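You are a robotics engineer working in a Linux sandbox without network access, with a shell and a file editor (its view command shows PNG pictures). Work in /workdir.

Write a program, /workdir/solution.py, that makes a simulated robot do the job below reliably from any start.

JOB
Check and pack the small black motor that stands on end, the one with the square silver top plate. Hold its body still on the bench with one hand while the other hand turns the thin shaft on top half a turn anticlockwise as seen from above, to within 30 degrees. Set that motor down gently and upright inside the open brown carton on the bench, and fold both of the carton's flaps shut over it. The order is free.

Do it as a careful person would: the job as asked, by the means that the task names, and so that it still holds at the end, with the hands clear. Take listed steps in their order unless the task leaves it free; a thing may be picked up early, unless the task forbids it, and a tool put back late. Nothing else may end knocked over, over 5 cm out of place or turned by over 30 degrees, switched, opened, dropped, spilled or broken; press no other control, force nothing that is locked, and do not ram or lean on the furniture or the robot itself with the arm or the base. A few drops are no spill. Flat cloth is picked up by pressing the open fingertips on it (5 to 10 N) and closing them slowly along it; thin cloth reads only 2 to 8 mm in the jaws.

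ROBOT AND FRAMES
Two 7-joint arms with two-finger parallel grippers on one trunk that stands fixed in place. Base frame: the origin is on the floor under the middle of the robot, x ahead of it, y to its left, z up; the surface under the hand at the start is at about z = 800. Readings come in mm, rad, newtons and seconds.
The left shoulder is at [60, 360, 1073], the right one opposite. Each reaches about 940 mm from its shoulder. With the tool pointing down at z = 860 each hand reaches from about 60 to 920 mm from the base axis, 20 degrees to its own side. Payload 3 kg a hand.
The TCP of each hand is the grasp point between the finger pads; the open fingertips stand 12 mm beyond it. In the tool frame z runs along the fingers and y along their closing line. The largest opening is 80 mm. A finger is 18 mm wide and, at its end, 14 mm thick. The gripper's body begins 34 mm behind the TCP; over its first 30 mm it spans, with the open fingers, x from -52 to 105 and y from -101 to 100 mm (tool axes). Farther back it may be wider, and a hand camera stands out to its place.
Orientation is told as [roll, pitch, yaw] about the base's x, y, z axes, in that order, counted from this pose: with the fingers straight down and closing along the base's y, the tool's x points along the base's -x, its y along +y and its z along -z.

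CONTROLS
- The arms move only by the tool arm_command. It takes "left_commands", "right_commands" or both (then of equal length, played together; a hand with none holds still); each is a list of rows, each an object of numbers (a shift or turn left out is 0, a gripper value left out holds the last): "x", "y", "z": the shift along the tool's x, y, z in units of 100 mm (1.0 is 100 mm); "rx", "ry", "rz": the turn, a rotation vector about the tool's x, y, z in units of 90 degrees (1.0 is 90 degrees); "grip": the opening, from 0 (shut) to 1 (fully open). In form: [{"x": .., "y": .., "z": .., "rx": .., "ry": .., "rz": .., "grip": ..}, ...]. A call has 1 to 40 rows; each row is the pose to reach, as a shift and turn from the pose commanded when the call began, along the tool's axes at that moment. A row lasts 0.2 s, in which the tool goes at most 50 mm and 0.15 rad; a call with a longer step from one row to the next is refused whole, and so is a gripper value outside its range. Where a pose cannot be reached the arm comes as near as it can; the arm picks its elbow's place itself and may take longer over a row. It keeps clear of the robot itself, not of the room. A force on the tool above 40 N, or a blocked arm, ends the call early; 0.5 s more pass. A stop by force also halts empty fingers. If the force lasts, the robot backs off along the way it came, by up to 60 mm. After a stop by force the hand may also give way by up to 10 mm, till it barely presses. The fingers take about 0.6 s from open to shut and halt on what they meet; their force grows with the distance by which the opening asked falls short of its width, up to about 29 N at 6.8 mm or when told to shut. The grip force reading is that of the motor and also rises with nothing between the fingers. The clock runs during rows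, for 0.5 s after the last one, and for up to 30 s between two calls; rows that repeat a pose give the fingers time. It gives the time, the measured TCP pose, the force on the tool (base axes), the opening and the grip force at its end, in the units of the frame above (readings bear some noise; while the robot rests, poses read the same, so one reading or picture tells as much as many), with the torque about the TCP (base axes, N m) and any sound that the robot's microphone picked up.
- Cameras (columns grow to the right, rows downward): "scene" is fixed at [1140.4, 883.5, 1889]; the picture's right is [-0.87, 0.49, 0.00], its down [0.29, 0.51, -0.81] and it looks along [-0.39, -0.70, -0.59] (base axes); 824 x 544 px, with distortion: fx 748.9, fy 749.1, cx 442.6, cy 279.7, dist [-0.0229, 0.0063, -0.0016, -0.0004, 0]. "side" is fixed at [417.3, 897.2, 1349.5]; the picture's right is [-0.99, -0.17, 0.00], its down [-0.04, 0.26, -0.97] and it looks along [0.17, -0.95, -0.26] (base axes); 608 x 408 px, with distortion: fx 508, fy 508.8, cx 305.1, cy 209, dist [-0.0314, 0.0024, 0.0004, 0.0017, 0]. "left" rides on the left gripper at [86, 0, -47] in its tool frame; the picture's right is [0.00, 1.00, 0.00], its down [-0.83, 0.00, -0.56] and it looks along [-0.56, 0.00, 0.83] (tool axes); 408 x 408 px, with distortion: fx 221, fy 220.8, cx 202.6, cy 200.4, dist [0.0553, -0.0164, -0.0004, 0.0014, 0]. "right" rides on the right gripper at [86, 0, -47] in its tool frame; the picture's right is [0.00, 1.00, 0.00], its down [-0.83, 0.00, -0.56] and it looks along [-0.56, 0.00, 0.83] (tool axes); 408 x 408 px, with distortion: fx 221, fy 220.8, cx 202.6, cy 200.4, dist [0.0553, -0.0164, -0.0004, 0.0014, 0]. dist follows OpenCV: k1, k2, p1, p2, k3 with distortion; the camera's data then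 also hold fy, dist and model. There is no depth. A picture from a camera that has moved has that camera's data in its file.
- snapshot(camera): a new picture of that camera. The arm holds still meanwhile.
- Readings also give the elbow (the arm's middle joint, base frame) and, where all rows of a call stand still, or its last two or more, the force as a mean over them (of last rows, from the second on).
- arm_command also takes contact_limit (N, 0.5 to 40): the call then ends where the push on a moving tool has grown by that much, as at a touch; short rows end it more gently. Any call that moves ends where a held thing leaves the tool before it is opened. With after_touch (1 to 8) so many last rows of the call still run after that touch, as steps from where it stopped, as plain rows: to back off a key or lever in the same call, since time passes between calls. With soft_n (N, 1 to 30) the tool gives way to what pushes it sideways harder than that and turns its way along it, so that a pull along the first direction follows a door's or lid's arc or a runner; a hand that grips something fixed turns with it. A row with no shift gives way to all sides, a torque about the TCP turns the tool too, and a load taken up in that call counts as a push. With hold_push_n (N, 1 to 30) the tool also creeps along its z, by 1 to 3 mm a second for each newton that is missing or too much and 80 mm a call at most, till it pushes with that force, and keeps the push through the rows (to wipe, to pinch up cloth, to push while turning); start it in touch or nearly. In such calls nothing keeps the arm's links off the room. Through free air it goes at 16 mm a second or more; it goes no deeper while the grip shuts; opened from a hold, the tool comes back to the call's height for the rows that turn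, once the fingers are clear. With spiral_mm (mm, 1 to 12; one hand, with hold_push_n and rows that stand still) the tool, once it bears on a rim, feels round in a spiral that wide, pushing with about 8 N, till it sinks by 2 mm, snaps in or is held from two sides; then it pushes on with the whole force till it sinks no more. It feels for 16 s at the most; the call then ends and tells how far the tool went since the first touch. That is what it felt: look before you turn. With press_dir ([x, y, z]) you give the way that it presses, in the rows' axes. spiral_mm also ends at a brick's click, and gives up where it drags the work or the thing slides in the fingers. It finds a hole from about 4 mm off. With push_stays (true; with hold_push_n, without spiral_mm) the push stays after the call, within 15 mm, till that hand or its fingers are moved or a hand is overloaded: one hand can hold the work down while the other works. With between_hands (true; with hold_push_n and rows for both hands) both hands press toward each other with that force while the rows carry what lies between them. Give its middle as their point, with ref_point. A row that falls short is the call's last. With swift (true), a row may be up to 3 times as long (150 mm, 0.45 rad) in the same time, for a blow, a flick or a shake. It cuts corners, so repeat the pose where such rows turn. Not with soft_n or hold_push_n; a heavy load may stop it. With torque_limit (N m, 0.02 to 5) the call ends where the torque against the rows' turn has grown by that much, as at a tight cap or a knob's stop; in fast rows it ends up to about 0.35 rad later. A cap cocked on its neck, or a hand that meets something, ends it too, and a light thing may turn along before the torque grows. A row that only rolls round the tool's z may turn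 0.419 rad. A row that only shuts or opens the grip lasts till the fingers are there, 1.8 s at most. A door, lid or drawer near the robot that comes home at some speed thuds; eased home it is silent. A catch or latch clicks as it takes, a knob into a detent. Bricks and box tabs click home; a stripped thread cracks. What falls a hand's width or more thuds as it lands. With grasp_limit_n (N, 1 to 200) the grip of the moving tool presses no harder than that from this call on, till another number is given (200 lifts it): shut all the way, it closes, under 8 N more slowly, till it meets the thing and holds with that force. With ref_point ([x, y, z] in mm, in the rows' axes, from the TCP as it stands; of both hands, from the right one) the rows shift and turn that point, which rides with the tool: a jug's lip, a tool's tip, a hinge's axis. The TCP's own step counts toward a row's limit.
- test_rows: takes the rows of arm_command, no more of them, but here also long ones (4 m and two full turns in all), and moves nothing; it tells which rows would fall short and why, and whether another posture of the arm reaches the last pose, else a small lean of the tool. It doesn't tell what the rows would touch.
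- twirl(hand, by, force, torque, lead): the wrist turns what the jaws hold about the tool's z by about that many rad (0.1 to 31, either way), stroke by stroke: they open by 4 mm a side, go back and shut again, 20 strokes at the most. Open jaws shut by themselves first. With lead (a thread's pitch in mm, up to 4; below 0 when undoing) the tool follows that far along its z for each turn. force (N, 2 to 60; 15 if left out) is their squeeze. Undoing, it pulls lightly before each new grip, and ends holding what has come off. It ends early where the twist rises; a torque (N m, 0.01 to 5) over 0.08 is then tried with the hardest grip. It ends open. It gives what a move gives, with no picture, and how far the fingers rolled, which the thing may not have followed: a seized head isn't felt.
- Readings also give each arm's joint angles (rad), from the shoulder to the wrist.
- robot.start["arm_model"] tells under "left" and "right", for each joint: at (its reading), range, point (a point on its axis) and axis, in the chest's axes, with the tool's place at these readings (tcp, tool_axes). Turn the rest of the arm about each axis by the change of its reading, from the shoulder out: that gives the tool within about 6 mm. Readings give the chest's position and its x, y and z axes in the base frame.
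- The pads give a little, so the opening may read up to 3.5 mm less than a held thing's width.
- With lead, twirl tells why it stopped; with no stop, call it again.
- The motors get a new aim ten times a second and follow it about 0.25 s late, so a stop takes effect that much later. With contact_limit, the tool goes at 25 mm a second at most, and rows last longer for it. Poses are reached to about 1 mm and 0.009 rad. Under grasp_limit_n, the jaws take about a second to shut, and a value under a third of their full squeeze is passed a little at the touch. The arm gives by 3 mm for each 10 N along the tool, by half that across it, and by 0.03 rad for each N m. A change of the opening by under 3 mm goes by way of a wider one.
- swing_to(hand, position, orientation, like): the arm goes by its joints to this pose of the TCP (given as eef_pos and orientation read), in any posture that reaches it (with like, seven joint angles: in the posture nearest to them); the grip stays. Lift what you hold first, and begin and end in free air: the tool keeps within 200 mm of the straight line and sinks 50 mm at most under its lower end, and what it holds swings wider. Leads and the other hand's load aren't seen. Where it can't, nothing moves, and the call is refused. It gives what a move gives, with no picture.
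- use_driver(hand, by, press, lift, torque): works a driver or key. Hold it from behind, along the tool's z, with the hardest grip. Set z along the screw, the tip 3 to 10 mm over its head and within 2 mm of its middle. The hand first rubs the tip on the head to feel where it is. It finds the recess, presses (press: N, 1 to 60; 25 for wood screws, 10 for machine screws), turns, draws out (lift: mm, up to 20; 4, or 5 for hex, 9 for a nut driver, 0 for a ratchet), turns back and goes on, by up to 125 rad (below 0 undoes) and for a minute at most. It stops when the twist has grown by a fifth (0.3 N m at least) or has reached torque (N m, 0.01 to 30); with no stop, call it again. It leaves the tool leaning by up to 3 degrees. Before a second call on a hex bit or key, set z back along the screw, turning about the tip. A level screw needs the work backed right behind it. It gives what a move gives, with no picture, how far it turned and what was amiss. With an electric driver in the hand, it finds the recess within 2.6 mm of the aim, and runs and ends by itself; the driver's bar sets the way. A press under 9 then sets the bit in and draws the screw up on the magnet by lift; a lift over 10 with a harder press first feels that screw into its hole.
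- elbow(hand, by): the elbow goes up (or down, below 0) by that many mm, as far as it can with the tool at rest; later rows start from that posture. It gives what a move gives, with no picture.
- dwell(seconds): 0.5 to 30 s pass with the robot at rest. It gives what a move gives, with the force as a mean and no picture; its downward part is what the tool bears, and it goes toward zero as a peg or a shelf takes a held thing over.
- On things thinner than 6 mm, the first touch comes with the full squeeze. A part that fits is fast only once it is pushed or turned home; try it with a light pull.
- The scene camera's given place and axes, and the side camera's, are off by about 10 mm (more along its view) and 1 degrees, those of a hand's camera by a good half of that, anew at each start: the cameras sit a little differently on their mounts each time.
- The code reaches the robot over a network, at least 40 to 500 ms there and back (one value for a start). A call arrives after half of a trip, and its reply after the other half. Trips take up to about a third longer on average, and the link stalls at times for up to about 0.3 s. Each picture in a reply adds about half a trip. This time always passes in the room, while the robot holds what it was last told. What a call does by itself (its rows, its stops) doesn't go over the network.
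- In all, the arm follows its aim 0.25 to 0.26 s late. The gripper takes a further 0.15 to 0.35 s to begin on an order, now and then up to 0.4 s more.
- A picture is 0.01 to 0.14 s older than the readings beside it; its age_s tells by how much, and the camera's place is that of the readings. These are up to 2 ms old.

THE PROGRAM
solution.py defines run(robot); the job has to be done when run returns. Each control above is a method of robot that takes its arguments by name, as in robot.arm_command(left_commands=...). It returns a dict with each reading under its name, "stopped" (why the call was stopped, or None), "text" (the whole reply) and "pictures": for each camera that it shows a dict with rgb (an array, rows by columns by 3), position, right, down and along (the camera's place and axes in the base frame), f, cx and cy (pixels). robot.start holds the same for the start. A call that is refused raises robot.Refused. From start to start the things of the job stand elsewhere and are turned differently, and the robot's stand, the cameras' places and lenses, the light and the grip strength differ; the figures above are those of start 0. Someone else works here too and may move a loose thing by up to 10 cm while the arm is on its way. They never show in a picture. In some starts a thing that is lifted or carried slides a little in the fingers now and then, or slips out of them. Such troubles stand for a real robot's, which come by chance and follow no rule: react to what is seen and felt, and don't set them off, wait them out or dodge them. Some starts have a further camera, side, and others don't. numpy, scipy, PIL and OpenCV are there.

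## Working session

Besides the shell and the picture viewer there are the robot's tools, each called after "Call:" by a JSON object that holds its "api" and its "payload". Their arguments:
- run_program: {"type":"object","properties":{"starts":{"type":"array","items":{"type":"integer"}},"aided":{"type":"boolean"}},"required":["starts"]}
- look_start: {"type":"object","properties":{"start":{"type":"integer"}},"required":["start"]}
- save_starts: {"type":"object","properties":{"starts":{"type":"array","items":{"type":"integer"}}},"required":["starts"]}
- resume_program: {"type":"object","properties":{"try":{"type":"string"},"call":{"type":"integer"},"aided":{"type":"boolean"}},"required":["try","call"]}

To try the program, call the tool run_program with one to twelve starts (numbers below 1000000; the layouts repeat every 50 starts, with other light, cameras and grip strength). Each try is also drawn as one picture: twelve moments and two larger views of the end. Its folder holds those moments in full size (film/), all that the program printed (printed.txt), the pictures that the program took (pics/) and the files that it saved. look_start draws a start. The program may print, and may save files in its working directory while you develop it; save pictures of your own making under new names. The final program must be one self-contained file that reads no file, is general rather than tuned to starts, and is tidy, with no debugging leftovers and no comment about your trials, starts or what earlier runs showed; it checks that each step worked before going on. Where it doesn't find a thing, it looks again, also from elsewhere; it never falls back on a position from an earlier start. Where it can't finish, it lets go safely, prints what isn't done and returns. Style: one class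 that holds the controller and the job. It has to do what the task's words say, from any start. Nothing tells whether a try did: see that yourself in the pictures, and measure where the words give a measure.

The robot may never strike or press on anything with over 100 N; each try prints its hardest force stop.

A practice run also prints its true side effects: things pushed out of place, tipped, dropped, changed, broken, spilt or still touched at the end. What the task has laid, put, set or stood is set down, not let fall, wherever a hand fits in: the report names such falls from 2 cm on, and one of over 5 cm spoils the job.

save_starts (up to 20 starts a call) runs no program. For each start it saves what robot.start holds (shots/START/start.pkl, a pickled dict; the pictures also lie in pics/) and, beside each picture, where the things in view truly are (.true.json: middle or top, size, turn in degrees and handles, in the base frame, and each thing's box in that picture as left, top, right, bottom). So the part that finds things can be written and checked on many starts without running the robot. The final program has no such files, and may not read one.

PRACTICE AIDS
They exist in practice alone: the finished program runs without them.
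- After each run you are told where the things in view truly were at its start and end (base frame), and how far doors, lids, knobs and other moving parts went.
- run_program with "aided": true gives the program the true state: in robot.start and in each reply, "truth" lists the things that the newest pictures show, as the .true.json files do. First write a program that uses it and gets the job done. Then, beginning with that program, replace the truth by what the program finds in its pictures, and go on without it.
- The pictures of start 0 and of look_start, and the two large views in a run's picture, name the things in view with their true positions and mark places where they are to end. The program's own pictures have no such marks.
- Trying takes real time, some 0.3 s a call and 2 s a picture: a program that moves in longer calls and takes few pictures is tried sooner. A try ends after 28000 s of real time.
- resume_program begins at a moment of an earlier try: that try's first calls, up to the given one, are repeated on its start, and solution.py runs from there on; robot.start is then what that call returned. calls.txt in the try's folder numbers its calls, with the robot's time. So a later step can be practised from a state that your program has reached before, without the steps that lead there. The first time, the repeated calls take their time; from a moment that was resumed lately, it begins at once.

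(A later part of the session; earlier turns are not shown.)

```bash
        pictures = self.look_round()
        spare = iter(SPARE_LOOKOUTS)
        found = next(filter(None, (find_plate(picture, self.mount, MAP_MIDDLE, 400) for picture in pictures)), None)
        while found is None:
            pose = next(spare, None)
            if pose is None:
                raise RuntimeError("no standing motor is in sight")
            found = find_plate(self.picture(pose), self.mount, MAP_MIDDLE, 400)
        motor = found[0]
        for yaw in (180, 90, 0, -90):
            pictures.append(self.picture(stack(*motor[:2], HOVER, yaw, 0)))
        sightings = [(picture, find_plate(picture, self.mount, motor, 40)) for picture in pictures]
        sightings = [(picture, found[1]) for picture, found in sightings if found]
        if len(sightings) < 3:
            raise RuntimeError("the motor is no longer where it was seen")
        mount, self.motor, miss = calibrate(sightings, motor)
        if miss > 1:
            raise RuntimeError("the pictures disagree on where the motor stands")
        self.mount = mount
        self.measure_carton(pictures)
        self.edge = bench_edge(pictures[0], mount, self.motor) or (self.motor[0] - PLATE_HALF, 0)
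        free = stock_map(pictures, mount, self.motor, self.carton)
        free |= self.past_edge(grid(MAP_MIDDLE, MAP_HALF, MAP_STEP)) < 8
        blocked = cv2.morphologyEx((~free).astype(np.uint8), cv2.MORPH_OPEN, np.ones((3, 3), np.uint8))
        self.stock = cv2.distanceTransform(1 - blocked, cv2.DIST_L2, 5) * MAP_STEP

    def confirm_motor(self):
        found = find_plate(self.picture(), self.mount, self.motor, 20)
        if not found or np.linalg.norm(found[0][:2] - self.motor[:2]) > 3 or abs((found[0][2] - self.motor[2] + 45) % 90 - 45) > 4:
            raise RuntimeError("the motor is no longer where it was seen")

    def confirm_carton(self):
        picture = self.picture()
        free = past_fingers(picture).astype(np.uint8)
        if self.way_back["right"]:
            place, _ = self.tool("right")
            box = np.concatenate([45 * CORNERS + [0, 0, z] for z in (12, -135)])
            box = box @ about(Z_AXIS, self.pose("right")[3]).T + place
            cv2.fillConvexPoly(free, cv2.convexHull(project(picture, self.mount, box).astype(np.int32)), 0)
        if carton_match(picture, self.mount, self.carton, free > 0) < 0.5:
            raise RuntimeError("the carton is no longer where it was seen")

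    # ------------------------------------------------------------ planning

    def past_edge(self, points):
        """How far points lie beyond the bench's front edge."""
        return points[..., 0] - self.edge[0] - self.edge[1] * (points[..., 1] - self.motor[1])

    def stock_distance(self, points):
        cells = np.round((points[..., :2] - MAP_MIDDLE[:2] + MAP_HALF) / MAP_STEP).astype(int).clip(0, len(self.stock) - 1)
        return np.hypot(self.stock[cells[..., 0], cells[..., 1]], np.maximum(points[..., 2] - STOCK_TOP, 0))

    def margins(self, hand, routes, postures, carton=None, load=False):
        """The first posture of each route, and all its margins in mm: of the balls, the joints and the reach."""
        arm, other = self.arms[hand], "left" if hand == "right" else "right"
        poses = np.array([routes[0], *in_steps(routes, 45, 20)])
        trace = [inverse(arm, poses[0], postures, 25)]
        for pose in poses[1:]:
            trace.append(inverse(arm, pose, trace[-1][0], 4))
        joints, misses = map(np.array, zip(*trace))
        middles, radii = arm_balls(arm, joints)
        if load:
            middles = np.concatenate([middles, poses[..., None, :3] + LOAD_BALLS[:, :1] * Z_AXIS], -2)
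            radii = np.r_[radii, LOAD_BALLS[:, 1]]
        robot, robot_radii = arm_balls(self.arms[other], self.joints(other))
        shoulders = [each["point"][0] + each["chest"] - drop * Z_AXIS for each in self.arms.values() for drop in (0, 100, 200)]
        robot, robot_radii = np.r_[robot, shoulders], np.r_[robot_radii, [85] * len(shoulders)]
        room = np.min([carton_distance(self.carton if carton is None else carton, middles), self.stock_distance(middles),
                       (cdist(middles.reshape(-1, 3), robot) - robot_radii).min(1).reshape(middles.shape[:-1]) - 15], 0)
        low, high = arm["range"].T
        low = np.r_[low[:3], 0.7, low[4:]]
        travel = 250 * np.minimum(joints - low, high - joints) - 5
        reach = WANTED_CLEARANCE - 15 * misses[..., None]
        return joints[0], np.concatenate([room - radii, travel, reach], -1).min(0)

    def plan(self, hand, build, guess, spread, bounds, **options):
        """Search the numbers of build(...) -> (route, posture) for the clearest route; None if none is clear."""
        guess, spread, best = np.array(guess, float), np.array(spread, float), (np.inf,)
        for _ in range(8):
            numbers = np.clip(guess + spread * self.random.standard_normal((100, len(guess))), *np.transpose(bounds))
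            route, postures = build(*numbers.T)
            routes = np.array(np.broadcast_arrays(*route))
            postures, margins = self.margins(hand, routes, postures, **options)
            costs = (np.maximum(WANTED_CLEARANCE - margins, 0) ** 3).sum(1)
            good = np.argsort(costs)[:15]
            if costs[good[0]] < best[0]:
                best = costs[good[0]], margins[good[0]], routes[:, good[0]], postures[good[0]]
            guess, spread = numbers[good].mean(0), 0.4 * spread + 0.7 * numbers[good].std(0)
        return best[2:] if best[1].min() > 0 else None

    def shaft_route(self, x, y):
        """Down to the shaft, half a turn, and up again."""
        return np.array([stack(x, y, z, yaw, 0) for z, yaw in ((HOVER, -90), (SHAFT_GRIP, -90), (SHAFT_GRIP, 90), (HOVER, 90))])

    def room_for_turn(self, places):
        return self.margins("right", self.shaft_route(*places.T), top_posture(np.full(len(places), -90)))[1].min(1)

    def roomy_place(self, elbow_room):
        """The nearest place on the bench with room to turn the shaft and so much room round the motor."""
        places = grid([*self.motor[:2], BENCH], 220, 12).reshape(-1, 3)
        places = places[(self.past_edge(places) > 55) & (self.stock_distance(places) > elbow_room)
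                        & (carton_distance(self.carton, places) > 100), :2]
        if len(places):
            places = places[self.room_for_turn(places) > 25]
        if not len(places):
            raise RuntimeError("the bench has no free place for the motor")
        return places[np.linalg.norm(places - self.motor[:2], axis=1).argmin()]

    def side_plan(self, place):
        """The left hand's route to the body, and on with it to a place and out."""
        def build(heading, swivel, back):
            def at(middle, short, z):
                return stack(middle[0] - short * np.cos(np.radians(heading)), middle[1] - short * np.sin(np.radians(heading)),
                             z, heading + 180, 80)
            route = [at(self.motor, back, HOVER), at(self.motor, 80, BODY_GRIP + 10), at(self.motor, 5, BODY_GRIP),
                     at(place, 5, BODY_GRIP), at(place, 80, BODY_GRIP + 10), at(place, back, HOVER)]
            return route, SIDE_POSTURE + stack(-swivel, 0, swivel, 0, 0, 0, 0)

        return self.plan("left", build, (-35, 0, 130), (15, 0.4, 40), ((-80, 10), (-1, 1), (80, 220)))

    def top_route(self, heading, lean):
        """The right hand's way down to the two flats of the plate that face the heading best."""
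        yaw = self.motor[2] + 90 * np.round((heading - self.motor[2]) / 90)
        return [stack(*self.motor[:2], z, yaw, lean) for z in (HOVER, PLATE_GRIP + 90, PLATE_GRIP)]

    def top_plan(self, place):
        """The right hand's route to the plate, and on with it to a place and out."""
        def build(heading, swivel):
            route = self.top_route(heading, 0)
            yaw = route[0][:, 3]
            return route + [stack(*place, z, yaw, 0) for z in (PLATE_GRIP, PLATE_GRIP + 90, HOVER)], top_posture(yaw, swivel)

        return self.plan("right", build, (45, 0), (60, 0.3), ((-45, 135), (-1, 1)))

    def packing_plan(self):
        """The right hand's route to the plate, round the back flap's end and down into the carton."""
        def build(heading, lean, swivel, yaw, passing, entry_across, entry_along, across, along):
            route = self.top_route(heading, lean)
            yaw = yaw + self.carton[2]
            route += [stack(*self.motor[:2], CARRY, route[0][:, 3], lean),
                      stack(*from_carton(self.carton, passing, -HALF_LENGTH - 140), CARRY, yaw, lean),
                      stack(*from_carton(self.carton, entry_across, entry_along), CARRY, yaw, lean),
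                      stack(*from_carton(self.carton, across, along), PLATE_GRIP + CARD + 30, yaw, lean),
                      stack(*from_carton(self.carton, across, along), PLATE_GRIP + CARD, yaw, lean)]
            return route, top_posture(route[0][:, 3], swivel)

        return self.plan("right", build, (90, -16, 0, 110, -100, -60, -80, -20, -70), (60, 6, 0.4, 20, 40, 30, 30, 20, 30),
                         ((-45, 150), (-22, 0), (-1, 1), (60, 150), (-200, 0), (-120, 60), (-150, 60), (-70, 70), (-130, 60)),
                         load=True)

    def folding_plan(self, flap):
        """The shut fingers' route behind a flap's edge, near its right end, and round the hinge."""
        side, start = (-1, 1)[flap], self.carton[3 + flap]

        def build(heading, first_lean, last_lean, swivel):
            def at(angle, off):
                radius, turn = FLAP - np.interp(angle, (40, 80), (26, 12)), np.radians(angle)
                across = side * (HALF_WIDTH - radius * np.cos(turn) + off * np.sin(turn))
                return stack(*from_carton(self.carton, across, 35 - HALF_LENGTH), RIM + radius * np.sin(turn) + off * np.cos(turn),
                             self.carton[2] + 180 + heading, last_lean + (first_lean - last_lean) * min(angle / 80, 1))
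            first = at(start, 22 if side > 0 else 45)
            route = [raised(first, 90), first] + [at(angle, 15) for angle in np.linspace(start, min(start, 12), 10)]
            return route + [at(0, 15)], top_posture(first[:, 3], swivel)

        shut = self.carton.copy()
        shut[3 + flap] = -90
        return self.plan("right", build, (0, 42, 22, 0), (6, 6, 3, 0.3), ((0, 20), (35, 58), (15, 26), (-1, 1)), carton=shut)

    # ------------------------------------------------------------ the job

    def watch_pose(self):
        """A pose from which the right hand sees the plate and is out of the left hand's way."""
        return stack(self.motor[0] + 40, self.motor[1] - 150, HOVER, 90, 0)

    def approach(self, hand, route, posture):
        """Go along a plan's first three poses and grasp the motor, with a last look at it on the way."""
        high, near, grasp = route[:3]
        self.move(hand, high)
        self.swing(hand, high, posture)
        self.way_out[hand] = [high]
        self.move(hand, near, step=CAREFUL)
        self.confirm_motor()
        self.way_out[hand] = [near, high]
        self.move(hand, grasp, step=SLOW, contact_limit=4)
        self.grasp(hand, BODY_GAP if hand == "left" else PLATE_GAP, "motor")

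    def shift_motor(self, hand, route, posture):
        """Carry the motor, just clear of the bench, to a place with more room."""
        self.approach(hand, route, posture)
        self.lift(hand, 10)
        self.carry(hand, raised(route[3], 10), step=SLOW, contact_limit=6)
        self.set_down(hand, 30)
        self.way_out[hand] = list(route[4:])
        self.clear_hands()

    def hold_body(self):
        """Take the body in the left hand, where there is room for both hands."""
        for _ in range(3):
            self.survey()
            cramped = self.room_for_turn(self.motor[None, :2])[0] < 12
            place = self.roomy_place(75) if cramped else self.motor[:2]
            self.move("right", self.watch_pose())
            plan = self.side_plan(place)
            if plan and not cramped:
                return self.approach("left", *plan)
            hand, plan = ("left", plan) if plan else ("right", self.top_plan(self.roomy_place(90)))
            if not plan:
                raise RuntimeError("neither hand has a clear way to the motor")
            self.shift_motor(hand, *plan)
        raise RuntimeError("there is no room for both hands at the motor")

    def turn_shaft(self):
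        if self.turned < 170:
            self.hold_body()
            high, shaft = self.shaft_route(*self.motor[:2])[:2]
            self.move("right", high)
            self.grip("right", 0.4)
            self.way_out["right"] = [high, self.watch_pose()]
            self.move("right", raised(shaft, 60), step=CAREFUL)
            self.move("right", shaft, step=SLOW, contact_limit=4)
            self.grasp("right", SHAFT_GAP, "shaft")
            before = self.pose("right")[3]
            self.command("right", [{"rz": -turn / 90} for turn in np.linspace(0, 180 - self.turned, 37)[1:].tolist()])
            after = self.pose("right")
            self.turned += after[3] - before
            self.way_out["right"] = [raised(after, 60), np.r_[high[:3], after[3:]], self.watch_pose()]
            if self.turned < 170 or not self.holds("right", SHAFT_GAP) or not self.holds("left", BODY_GAP):
                raise RuntimeError("the turn of the shaft was cut short")
        self.clear_hands()

    def pack_motor(self):
        self.survey()
        across, along, _ = to_carton(self.carton, np.r_[self.motor[:2], BENCH])
        if abs(across) < HALF_WIDTH and abs(along) < HALF_LENGTH:
            return
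        plan = self.packing_plan()
        if not plan:
            raise RuntimeError("there is no clear way into the carton")
        lifted, beside, entry, low, floor = plan[0][3:]
        self.approach("right", *plan)
        self.lift("right", 15)
        self.picture()
        self.carry("right", lifted, beside, step=CAREFUL)
        self.confirm_carton()
        self.carry("right", entry, step=CAREFUL / 2, contact_limit=6)
        self.confirm_carton()
        self.carry("right", low, step=SLOW, contact_limit=6)
        self.set_down("right", 45)
        self.way_out["right"] = [raised(low, 15), entry, beside, raised(beside, HOVER - CARRY)]
        self.move("right", *self.way_out["right"][:2], step=CAREFUL)
        del self.way_out["right"][:2]
        standing = find_plate(self.picture(), self.mount, floor, 30, PLATE_TOP + CARD)
        self.withdraw("right")
        if not standing:
            raise RuntimeError("the motor is not seen upright in the carton")

    def fold_flap(self, flap):
        plan = self.folding_plan(flap)
        if not plan:
            raise RuntimeError("a flap is out of reach")
        (high, behind, *arc, shut), posture = plan
        self.move("right", np.r_[high[:2], max(high[2], HOVER), high[3:]], high)
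        self.swing("right", high, posture)
        self.confirm_carton()
        self.grip("right", 0.0)
        try:
            self.move("right", behind, step=SLOW, contact_limit=6)
            self.move("right", *arc, step=CAREFUL / 2, contact_limit=8)
            home = self.lead("right", [raised(shut, -10)], GENTLE, contact_limit=4)
            if not home or abs(self.pose("right")[2] - shut[2]) > 10:
                raise RuntimeError("a flap did not come home")
            self.carton[3 + flap] = 0
        finally:
            pose = self.pose("right")
            self.move("right", raised(pose, 60), step=CAREFUL)
            self.move("right", raised(pose, max(60, HOVER - pose[2])))

    def fold_flaps(self):
        """Fold the nearer flap that is open, until the pictures show both shut."""
        for _ in range(6):
            self.measure_carton(self.look_round())
            still_open = np.flatnonzero(self.carton[3:] > 8)
            if not len(still_open):
                return
            self.fold_flap(still_open[0])
        raise RuntimeError("the flaps do not stay shut")

    def attempt(self, step):
        """Try a step until it works, with the hands clear before each try and after a last failure."""
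        for tries_left in range(TRIES, -1, -1):
            try:
                self.clear_hands()
                if tries_left:
                    step()
                return tries_left > 0
            except (RuntimeError, self.robot.Refused) as trouble:
                print(f"Setback: {trouble}.")
        return False

    def run(self):
        steps = [(self.turn_shaft, "turning the shaft"), (self.pack_motor, "packing the motor"),
                 (self.fold_flaps, "folding the flaps")]
        for index, (step, _) in enumerate(steps):
            if not self.attempt(step):
                print("Not done: " + ", ".join(name for _, name in steps[index:]) + ".")
                return
        print("Done: the shaft is turned, the motor stands in the carton and the flaps are shut.")


def run(robot):
    MotorPacker(robot).run()
E
cat > devtail.py <<'E'


# ---- dev logging
import pickle, time
class _Log:
    def __init__(s, robot):
        s.r = robot; s.start = robot.start; s.Refused = robot.Refused; s.n = 0; s.pics = []; s.truth = {}
    def __getattr__(s, name):
        def f(**kw):
            rep = getattr(s.r, name)(**kw); s.n += 1
            for t in rep.get('truth', []) or []: s.truth[t['name']] = t
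            if name == 'snapshot':
                s.pics.append((s.n, rep['pictures'][kw['camera']], dict(s.truth), s.last))
                m = s.truth.get('black motor', {}); c = s.truth.get('open carton', {})
                print(s.n, 'snap', len(s.pics) - 1, m.get('centre'), m.get('yaw'), c.get('top') or c.get('centre'), c.get('yaw')); return rep
            if 't' not in rep: return rep
            s.last = {k: v for k, v in rep.items() if k != 'pictures'}
            h = kw.get('hand') or ('left' if 'left_commands' in kw else 'right')
            ex = [x for x in rep['text'].split('\n') if not x.startswith(('t:', 'left_', 'right_', 'chest', 'left joints', 'right joints'))]
            if name == 'dwell':
                print(s.n, 'dwell', rep['left_mean force'], rep['right_mean force'], rep['right_wrist_torque'], ex or ''); return rep
            print(s.n, name[:5], h[0], rep['t'], rep[h + '_eef_pos'], rep[h + '_orientation'], 'F', rep[h + '_contact_force'], 'T', rep[h + '_wrist_torque'], 'gap', rep[h + '_finger_gap'],
                  'q', np.round(rep[h + '_joint angles'], 2).tolist(), kw.get('contact_limit', ''), rep['stopped'] or '', ex or '')
            return rep
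        return f
def _wrap(name, show):
    old = globals()[name]
    def new(*a, **k):
        r = old(*a, **k); print('   ', name, show(r, a)); return r
    globals()[name] = new
_wrap('calibrate', lambda r, a: (len(a[0]), r[0].round(2).tolist(), r[1].round(1).tolist(), round(r[2], 2)))
_wrap('fit_carton', lambda r, a: r.round(1).tolist())
_wrap('carton_match', lambda r, a: round(r, 3))
_wrap('bench_edge', lambda r, a: r)
_wrap('find_plate', lambda r, a: r and r[0].round(1).tolist())
class _Dev(MotorPacker):
    def plan(self, hand, *a, **k):
        t = time.process_time(); r = super().plan(hand, *a, **k)
        if r:
            m = self.margins(hand, r[0][:, None], r[1][None], **k)[1][0]; o = np.argsort(m)[:5]
            print('    plan', hand, round(time.process_time() - t, 1), 's', [(int(i), round(m[i])) for i in o], r[0].round().tolist(), r[1].round(2).tolist())
        else: print('    plan', hand, 'NONE')
        return r
def run(robot):
    log = _Log(robot)
    try: _Dev(log).run()
    finally: pickle.dump(log.pics, open('pics.pkl', 'wb'))
E
cat > mk.sh <<'E'
cat main.py devtail.py > solution.py
E
cat > off.py <<'E'
# offline planning check on known layouts
import sys, pickle, json, glob, time, numpy as np
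from main import *
import main
def layout(s):
    d=pickle.load(open(f'shots/{s}/start.pkl','rb')); th={}
    for f in glob.glob(f'shots/{s}/pics/*.true.json'):
        for t in json.load(open(f))['things']: th[t['name']]=t
    m=th['black motor']; c=th['open carton'].get('top') or th['open carton']['centre']
    return d,np.array([*m['centre'][:2],m['yaw']%90]),np.array([c[0],c[1],-12,120,80.])
class R: pass
def setup(d,motor,carton):
    r=R(); r.start=dict(d); j=MotorPacker(r); j.motor=motor; j.carton=carton
    o=carton[:2]-[770,30]; j.edge=(352+o[0],0); P=grid(MAP_MIDDLE,MAP_HALF,MAP_STEP)[...,:2]-o; x,y=P[...,0],P[...,1]
    bl=((x>354)&(y<-422))|((x>354)&(x<528)&(y>106))|((x>536)&(y<-240))
    j.stock=cv2.distanceTransform((~bl).astype(np.uint8),cv2.DIST_L2,5)*MAP_STEP
    put(j,'left',PARK,SIDE_POSTURE); return j
def put(j,h,pose,q):
    q,miss=inverse(j.arms[h],pose,q,40); j.reading[h+'_joint angles']=q; return q,miss
def show(j,h,r,**k):
    if not r: return 'NONE'
    m=j.margins(h,r[0][:,None],r[1][None],**k)[1][0]; o=np.argsort(m)[:3]; return ' '.join(f'{i}:{m[i]:.0f}' for i in o)
if __name__=='__main__':
    np.set_printoptions(precision=2,suppress=True,linewidth=200)
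    for s in map(int,sys.argv[1:]):
        t=time.time(); d,motor,carton=layout(s); j=setup(d,motor,carton)
        room=j.room_for_turn(motor[None,:2])[0]; place=j.roomy_place(75) if room<12 else motor[:2]
        put(j,'right',j.watch_pose(),top_posture(90))
        r=j.side_plan(place); out=f'{s} room {room:.0f} shift {place-motor[:2]} side [{show(j,"left",r)}] {r and r[0][0,3].round()-180}'
        if not r: place=j.roomy_place(90); out+=f' top [{show(j,"right",j.top_plan(place))}]'
        j.motor[:2]=place; r=j.packing_plan(); out+=f' pack [{show(j,"right",r,load=True)}] {r and (r[0][0,3:].round(),r[0][-1,3].round())}'
        for f in (0,1):
            r=j.folding_plan(f); c=j.carton.copy(); c[3+f]=-90; out+=f' fold [{show(j,"right",r,carton=c)}]'; j.carton[3+f]=0
        print(out,round(time.time()-t,1),flush=True)
E
python3 off.py 0 3 4 16 19 33 39
```

```text
0 room 35 shift [0. 0.] side [42:35 0:38 10:45] -26.0 pack [37:24 35:25 36:32] (array([ -4., -16.]), np.float64(112.0)) fold [1:6 3:25 42:35] fold [1:6 0:19 3:25] 3.5
3 room 15 shift [0. 0.] side [42:35 10:38 1:38] -41.0 pack [37:25 17:30 1:34] (array([154., -14.]), np.float64(123.0)) fold [1:6 3:25 42:35] fold [1:6 0:19 3:25] 3.5
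4 room 35 shift [0. 0.] side [42:35 10:65 17:74] -13.0 pack [28:15 17:16 27:16] (array([ 44., -22.]), np.float64(105.0)) fold [1:6 3:25 42:35] fold [1:5 0:11 38:19] 3.5
16 room 35 shift [0. 0.] side [1:18 3:31 10:32] -50.0 pack [35:14 36:20 37:20] (array([ 90., -13.]), np.float64(125.0)) fold [1:6 3:25 42:35] fold [1:6 0:19 3:25] 3.5
19 room -27 shift [-64. -52.] side [42:35 1:47 30:49] -10.0 pack [37:24 22:34 45:35] (array([ 66., -22.]), np.float64(132.0)) fold [1:6 3:25 42:35] fold [1:6 0:19 3:25] 3.8
33 room 35 shift [0. 0.] side [42:35 39:35 1:38] -47.0 pack [37:24 27:30 28:31] (array([ 35., -19.]), np.float64(115.0)) fold [1:6 3:25 42:35] fold [1:6 0:19 3:25] 3.6
39 room 8 shift [ 32. -28.] side [42:35 15:68 30:70] -25.0 pack [37:24 45:35 4:35] (array([108.,  -9.]), np.float64(119.0)) fold [1:6 3:25 42:35] fold [1:6 0:19 3:25] 3.7
```

```bash
cd /workdir; sh mk.sh; python3 -c "import solution"
```

```text
(no output)
```

Call:
{"api": "run_program", "payload": {"starts": [0], "aided": true}}

```text
start 0: the program ran to its end; ended at 433 s after 200 calls; force stops 0; side effects: none; picture: runs/012_start0/film.png
truly, at the start (base frame, mm): black motor middle [472.0, -313.0, 862.0], turned -4.0 degrees; black motor shaft middle [472.0, -313.0, 940.0], turned to 0.0 degrees (shut 0.0, open 360.0); open carton top [770.0, 30.0, 804.0], turned 78.0 degrees; open carton back flap middle [587.0, 69.0, 1066.0], turned to 120.1 degrees (shut 0.0, open 190.0); open carton front flap middle [905.0, 1.0, 1075.0], turned to 80.0 degrees (shut 0.0, open 190.0); brake motor middle [441.0, 154.0, 849.0], turned 180.0 degrees
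truly, at the end (base frame, mm): black motor middle [741.0, -8.0, 866.0], turned 115.0 degrees; black motor shaft middle [741.0, -8.0, 944.0], turned to 179.3 degrees (shut 0.0, open 360.0); open carton back flap middle [696.0, 46.0, 1002.0], turned to -0.0 degrees (shut 0.0, open 190.0); open carton front flap middle [844.0, 14.0, 1002.0], turned to -0.0 degrees (shut 0.0, open 190.0)
truly, parts that move: black motor shaft turns from 0 (shut) to 360 (open) degrees: 0 at the start, 0 to 179.5 on the way, 179.3 at the end; open carton back flap turns from 0 (shut) to 190 (open) degrees: 120.1 at the start, -0 to 120.2 on the way, -0 at the end; open carton front flap turns from 0 (shut) to 190 (open) degrees: 80 at the start, -0 to 80 on the way, -0 at the end
0.1, 0.3, 0.1] T [0.03, -0.01, 0.0] gap 0.0 q [0.14, 0.64, 0.22, 1.02, -0.63, 0.86, -2.4]   
186 arm_c r 403.5 [879.2, -171.6, 1139.6] [-0.004, 0.779, 2.931] F [-0.2, -0.1, 0.3] T [-0.03, 0.04, 0.02] gap 0.0 q [0.14, 0.64, 0.18, 1.24, -0.71, 0.66, -2.26] 6  
187 arm_c r 410.5 [767.5, -147.7, 1041.8] [0.009, 0.373, 2.946] F [-0.5, -1.0, -0.3] T [0.0, 0.01, 0.0] gap 0.0 q [0.06, 0.48, 0.31, 1.6, -0.46, 0.81, -2.35] 8  
188 arm_c r 414.1 [764.8, -146.8, 1018.9] [-0.007, 0.327, 2.934] F [0.4, 1.2, 0.2] T [-0.02, -0.01, 0.02] gap 0.0 q [0.05, 0.51, 0.32, 1.6, -0.44, 0.81, -2.36] 4 stopped in row 15 (right hand): the force on the tool changed by as much as was asked; the commanded pose now lies on the row's line, as far along as the tool got ["stopped in row 15 (right hand): the force on the tool changed by as much as was asked; the commanded pose now lies on the row's line, as far along as the tool got"]
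189 arm_c r 415.6 [764.6, -147.2, 1078.6] [0.002, 0.325, 2.938] F [-0.9, 0.7, -0.4] T [0.0, -0.03, 0.02] gap 0.0 q [0.04, 0.46, 0.35, 1.52, -0.4, 0.94, -2.4]   
190 arm_c r 417.2 [765.1, -146.5, 1222.3] [0.001, 0.323, 2.937] F [-0.5, 0.0, 0.3] T [-0.02, -0.02, 0.01] gap 0.0 q [0.08, 0.46, 0.37, 1.15, -0.36, 1.29, -2.49]   
191 arm_c r 418.7 [765.1, -146.6, 1222.3] [0.002, 0.323, 2.929] F [0.0, 0.3, -0.3] T [0.01, -0.03, -0.01] gap 80.0 q [0.08, 0.46, 0.37, 1.15, -0.36, 1.3, -2.48]   
192 swing r 421.7 [400.1, -249.7, 1330.6] [0.002, 0.595, 3.138] F [-0.9, 0.1, -0.7] T [0.01, -0.02, 0.0] gap 80.0 q [0.26, -0.92, 0.09, 2.37, -0.13, 1.12, -2.78]   
193 dwell [-0.17, -0.27, 0.27] [0.1, -0.18, -0.01] [0.05, 0.01, -0.02] 
194 snap 36 [741.0, -8.0, 866.0] 115.0 [770.0, 30.0, 804.0] 78.0
195 arm_c r 425.7 [690.1, -38.0, 1370.7] [0.0, 0.592, -3.138] F [-0.6, 0.0, 1.1] T [0.01, 0.0, 0.01] gap 80.0 q [0.31, 0.29, 0.31, 1.12, -0.42, 1.25, -2.53]   
196 dwell [-0.07, -0.06, 0.16] [-0.09, 0.02, -0.01] [-0.02, 0.02, 0.0] 
197 snap 37 [741.0, -8.0, 866.0] 115.0 [770.0, 30.0, 804.0] 78.0
198 arm_c r 431.8 [429.4, -301.1, 1278.7] [-0.002, -0.264, 0.787] F [0.5, -0.2, 0.0] T [0.03, -0.04, 0.0] gap 80.0 q [-0.0, -0.69, 0.05, 2.23, 0.21, 1.4, -0.76]   
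199 dwell [-0.13, 0.04, 0.13] [-0.02, 0.25, -0.09] [-0.02, 0.03, -0.02] 
200 snap 38 [741.0, -8.0, 866.0] 115.0 [770.0, 30.0, 804.0] 78.0
    fit_carton [769.8, 31.2, -11.6, -30.4, -12.7]
    carton_match 0.995
    carton_match 1.0
    carton_match 1.0
Done: the shaft is turned, the motor stands in the carton and the flaps are shut.
```

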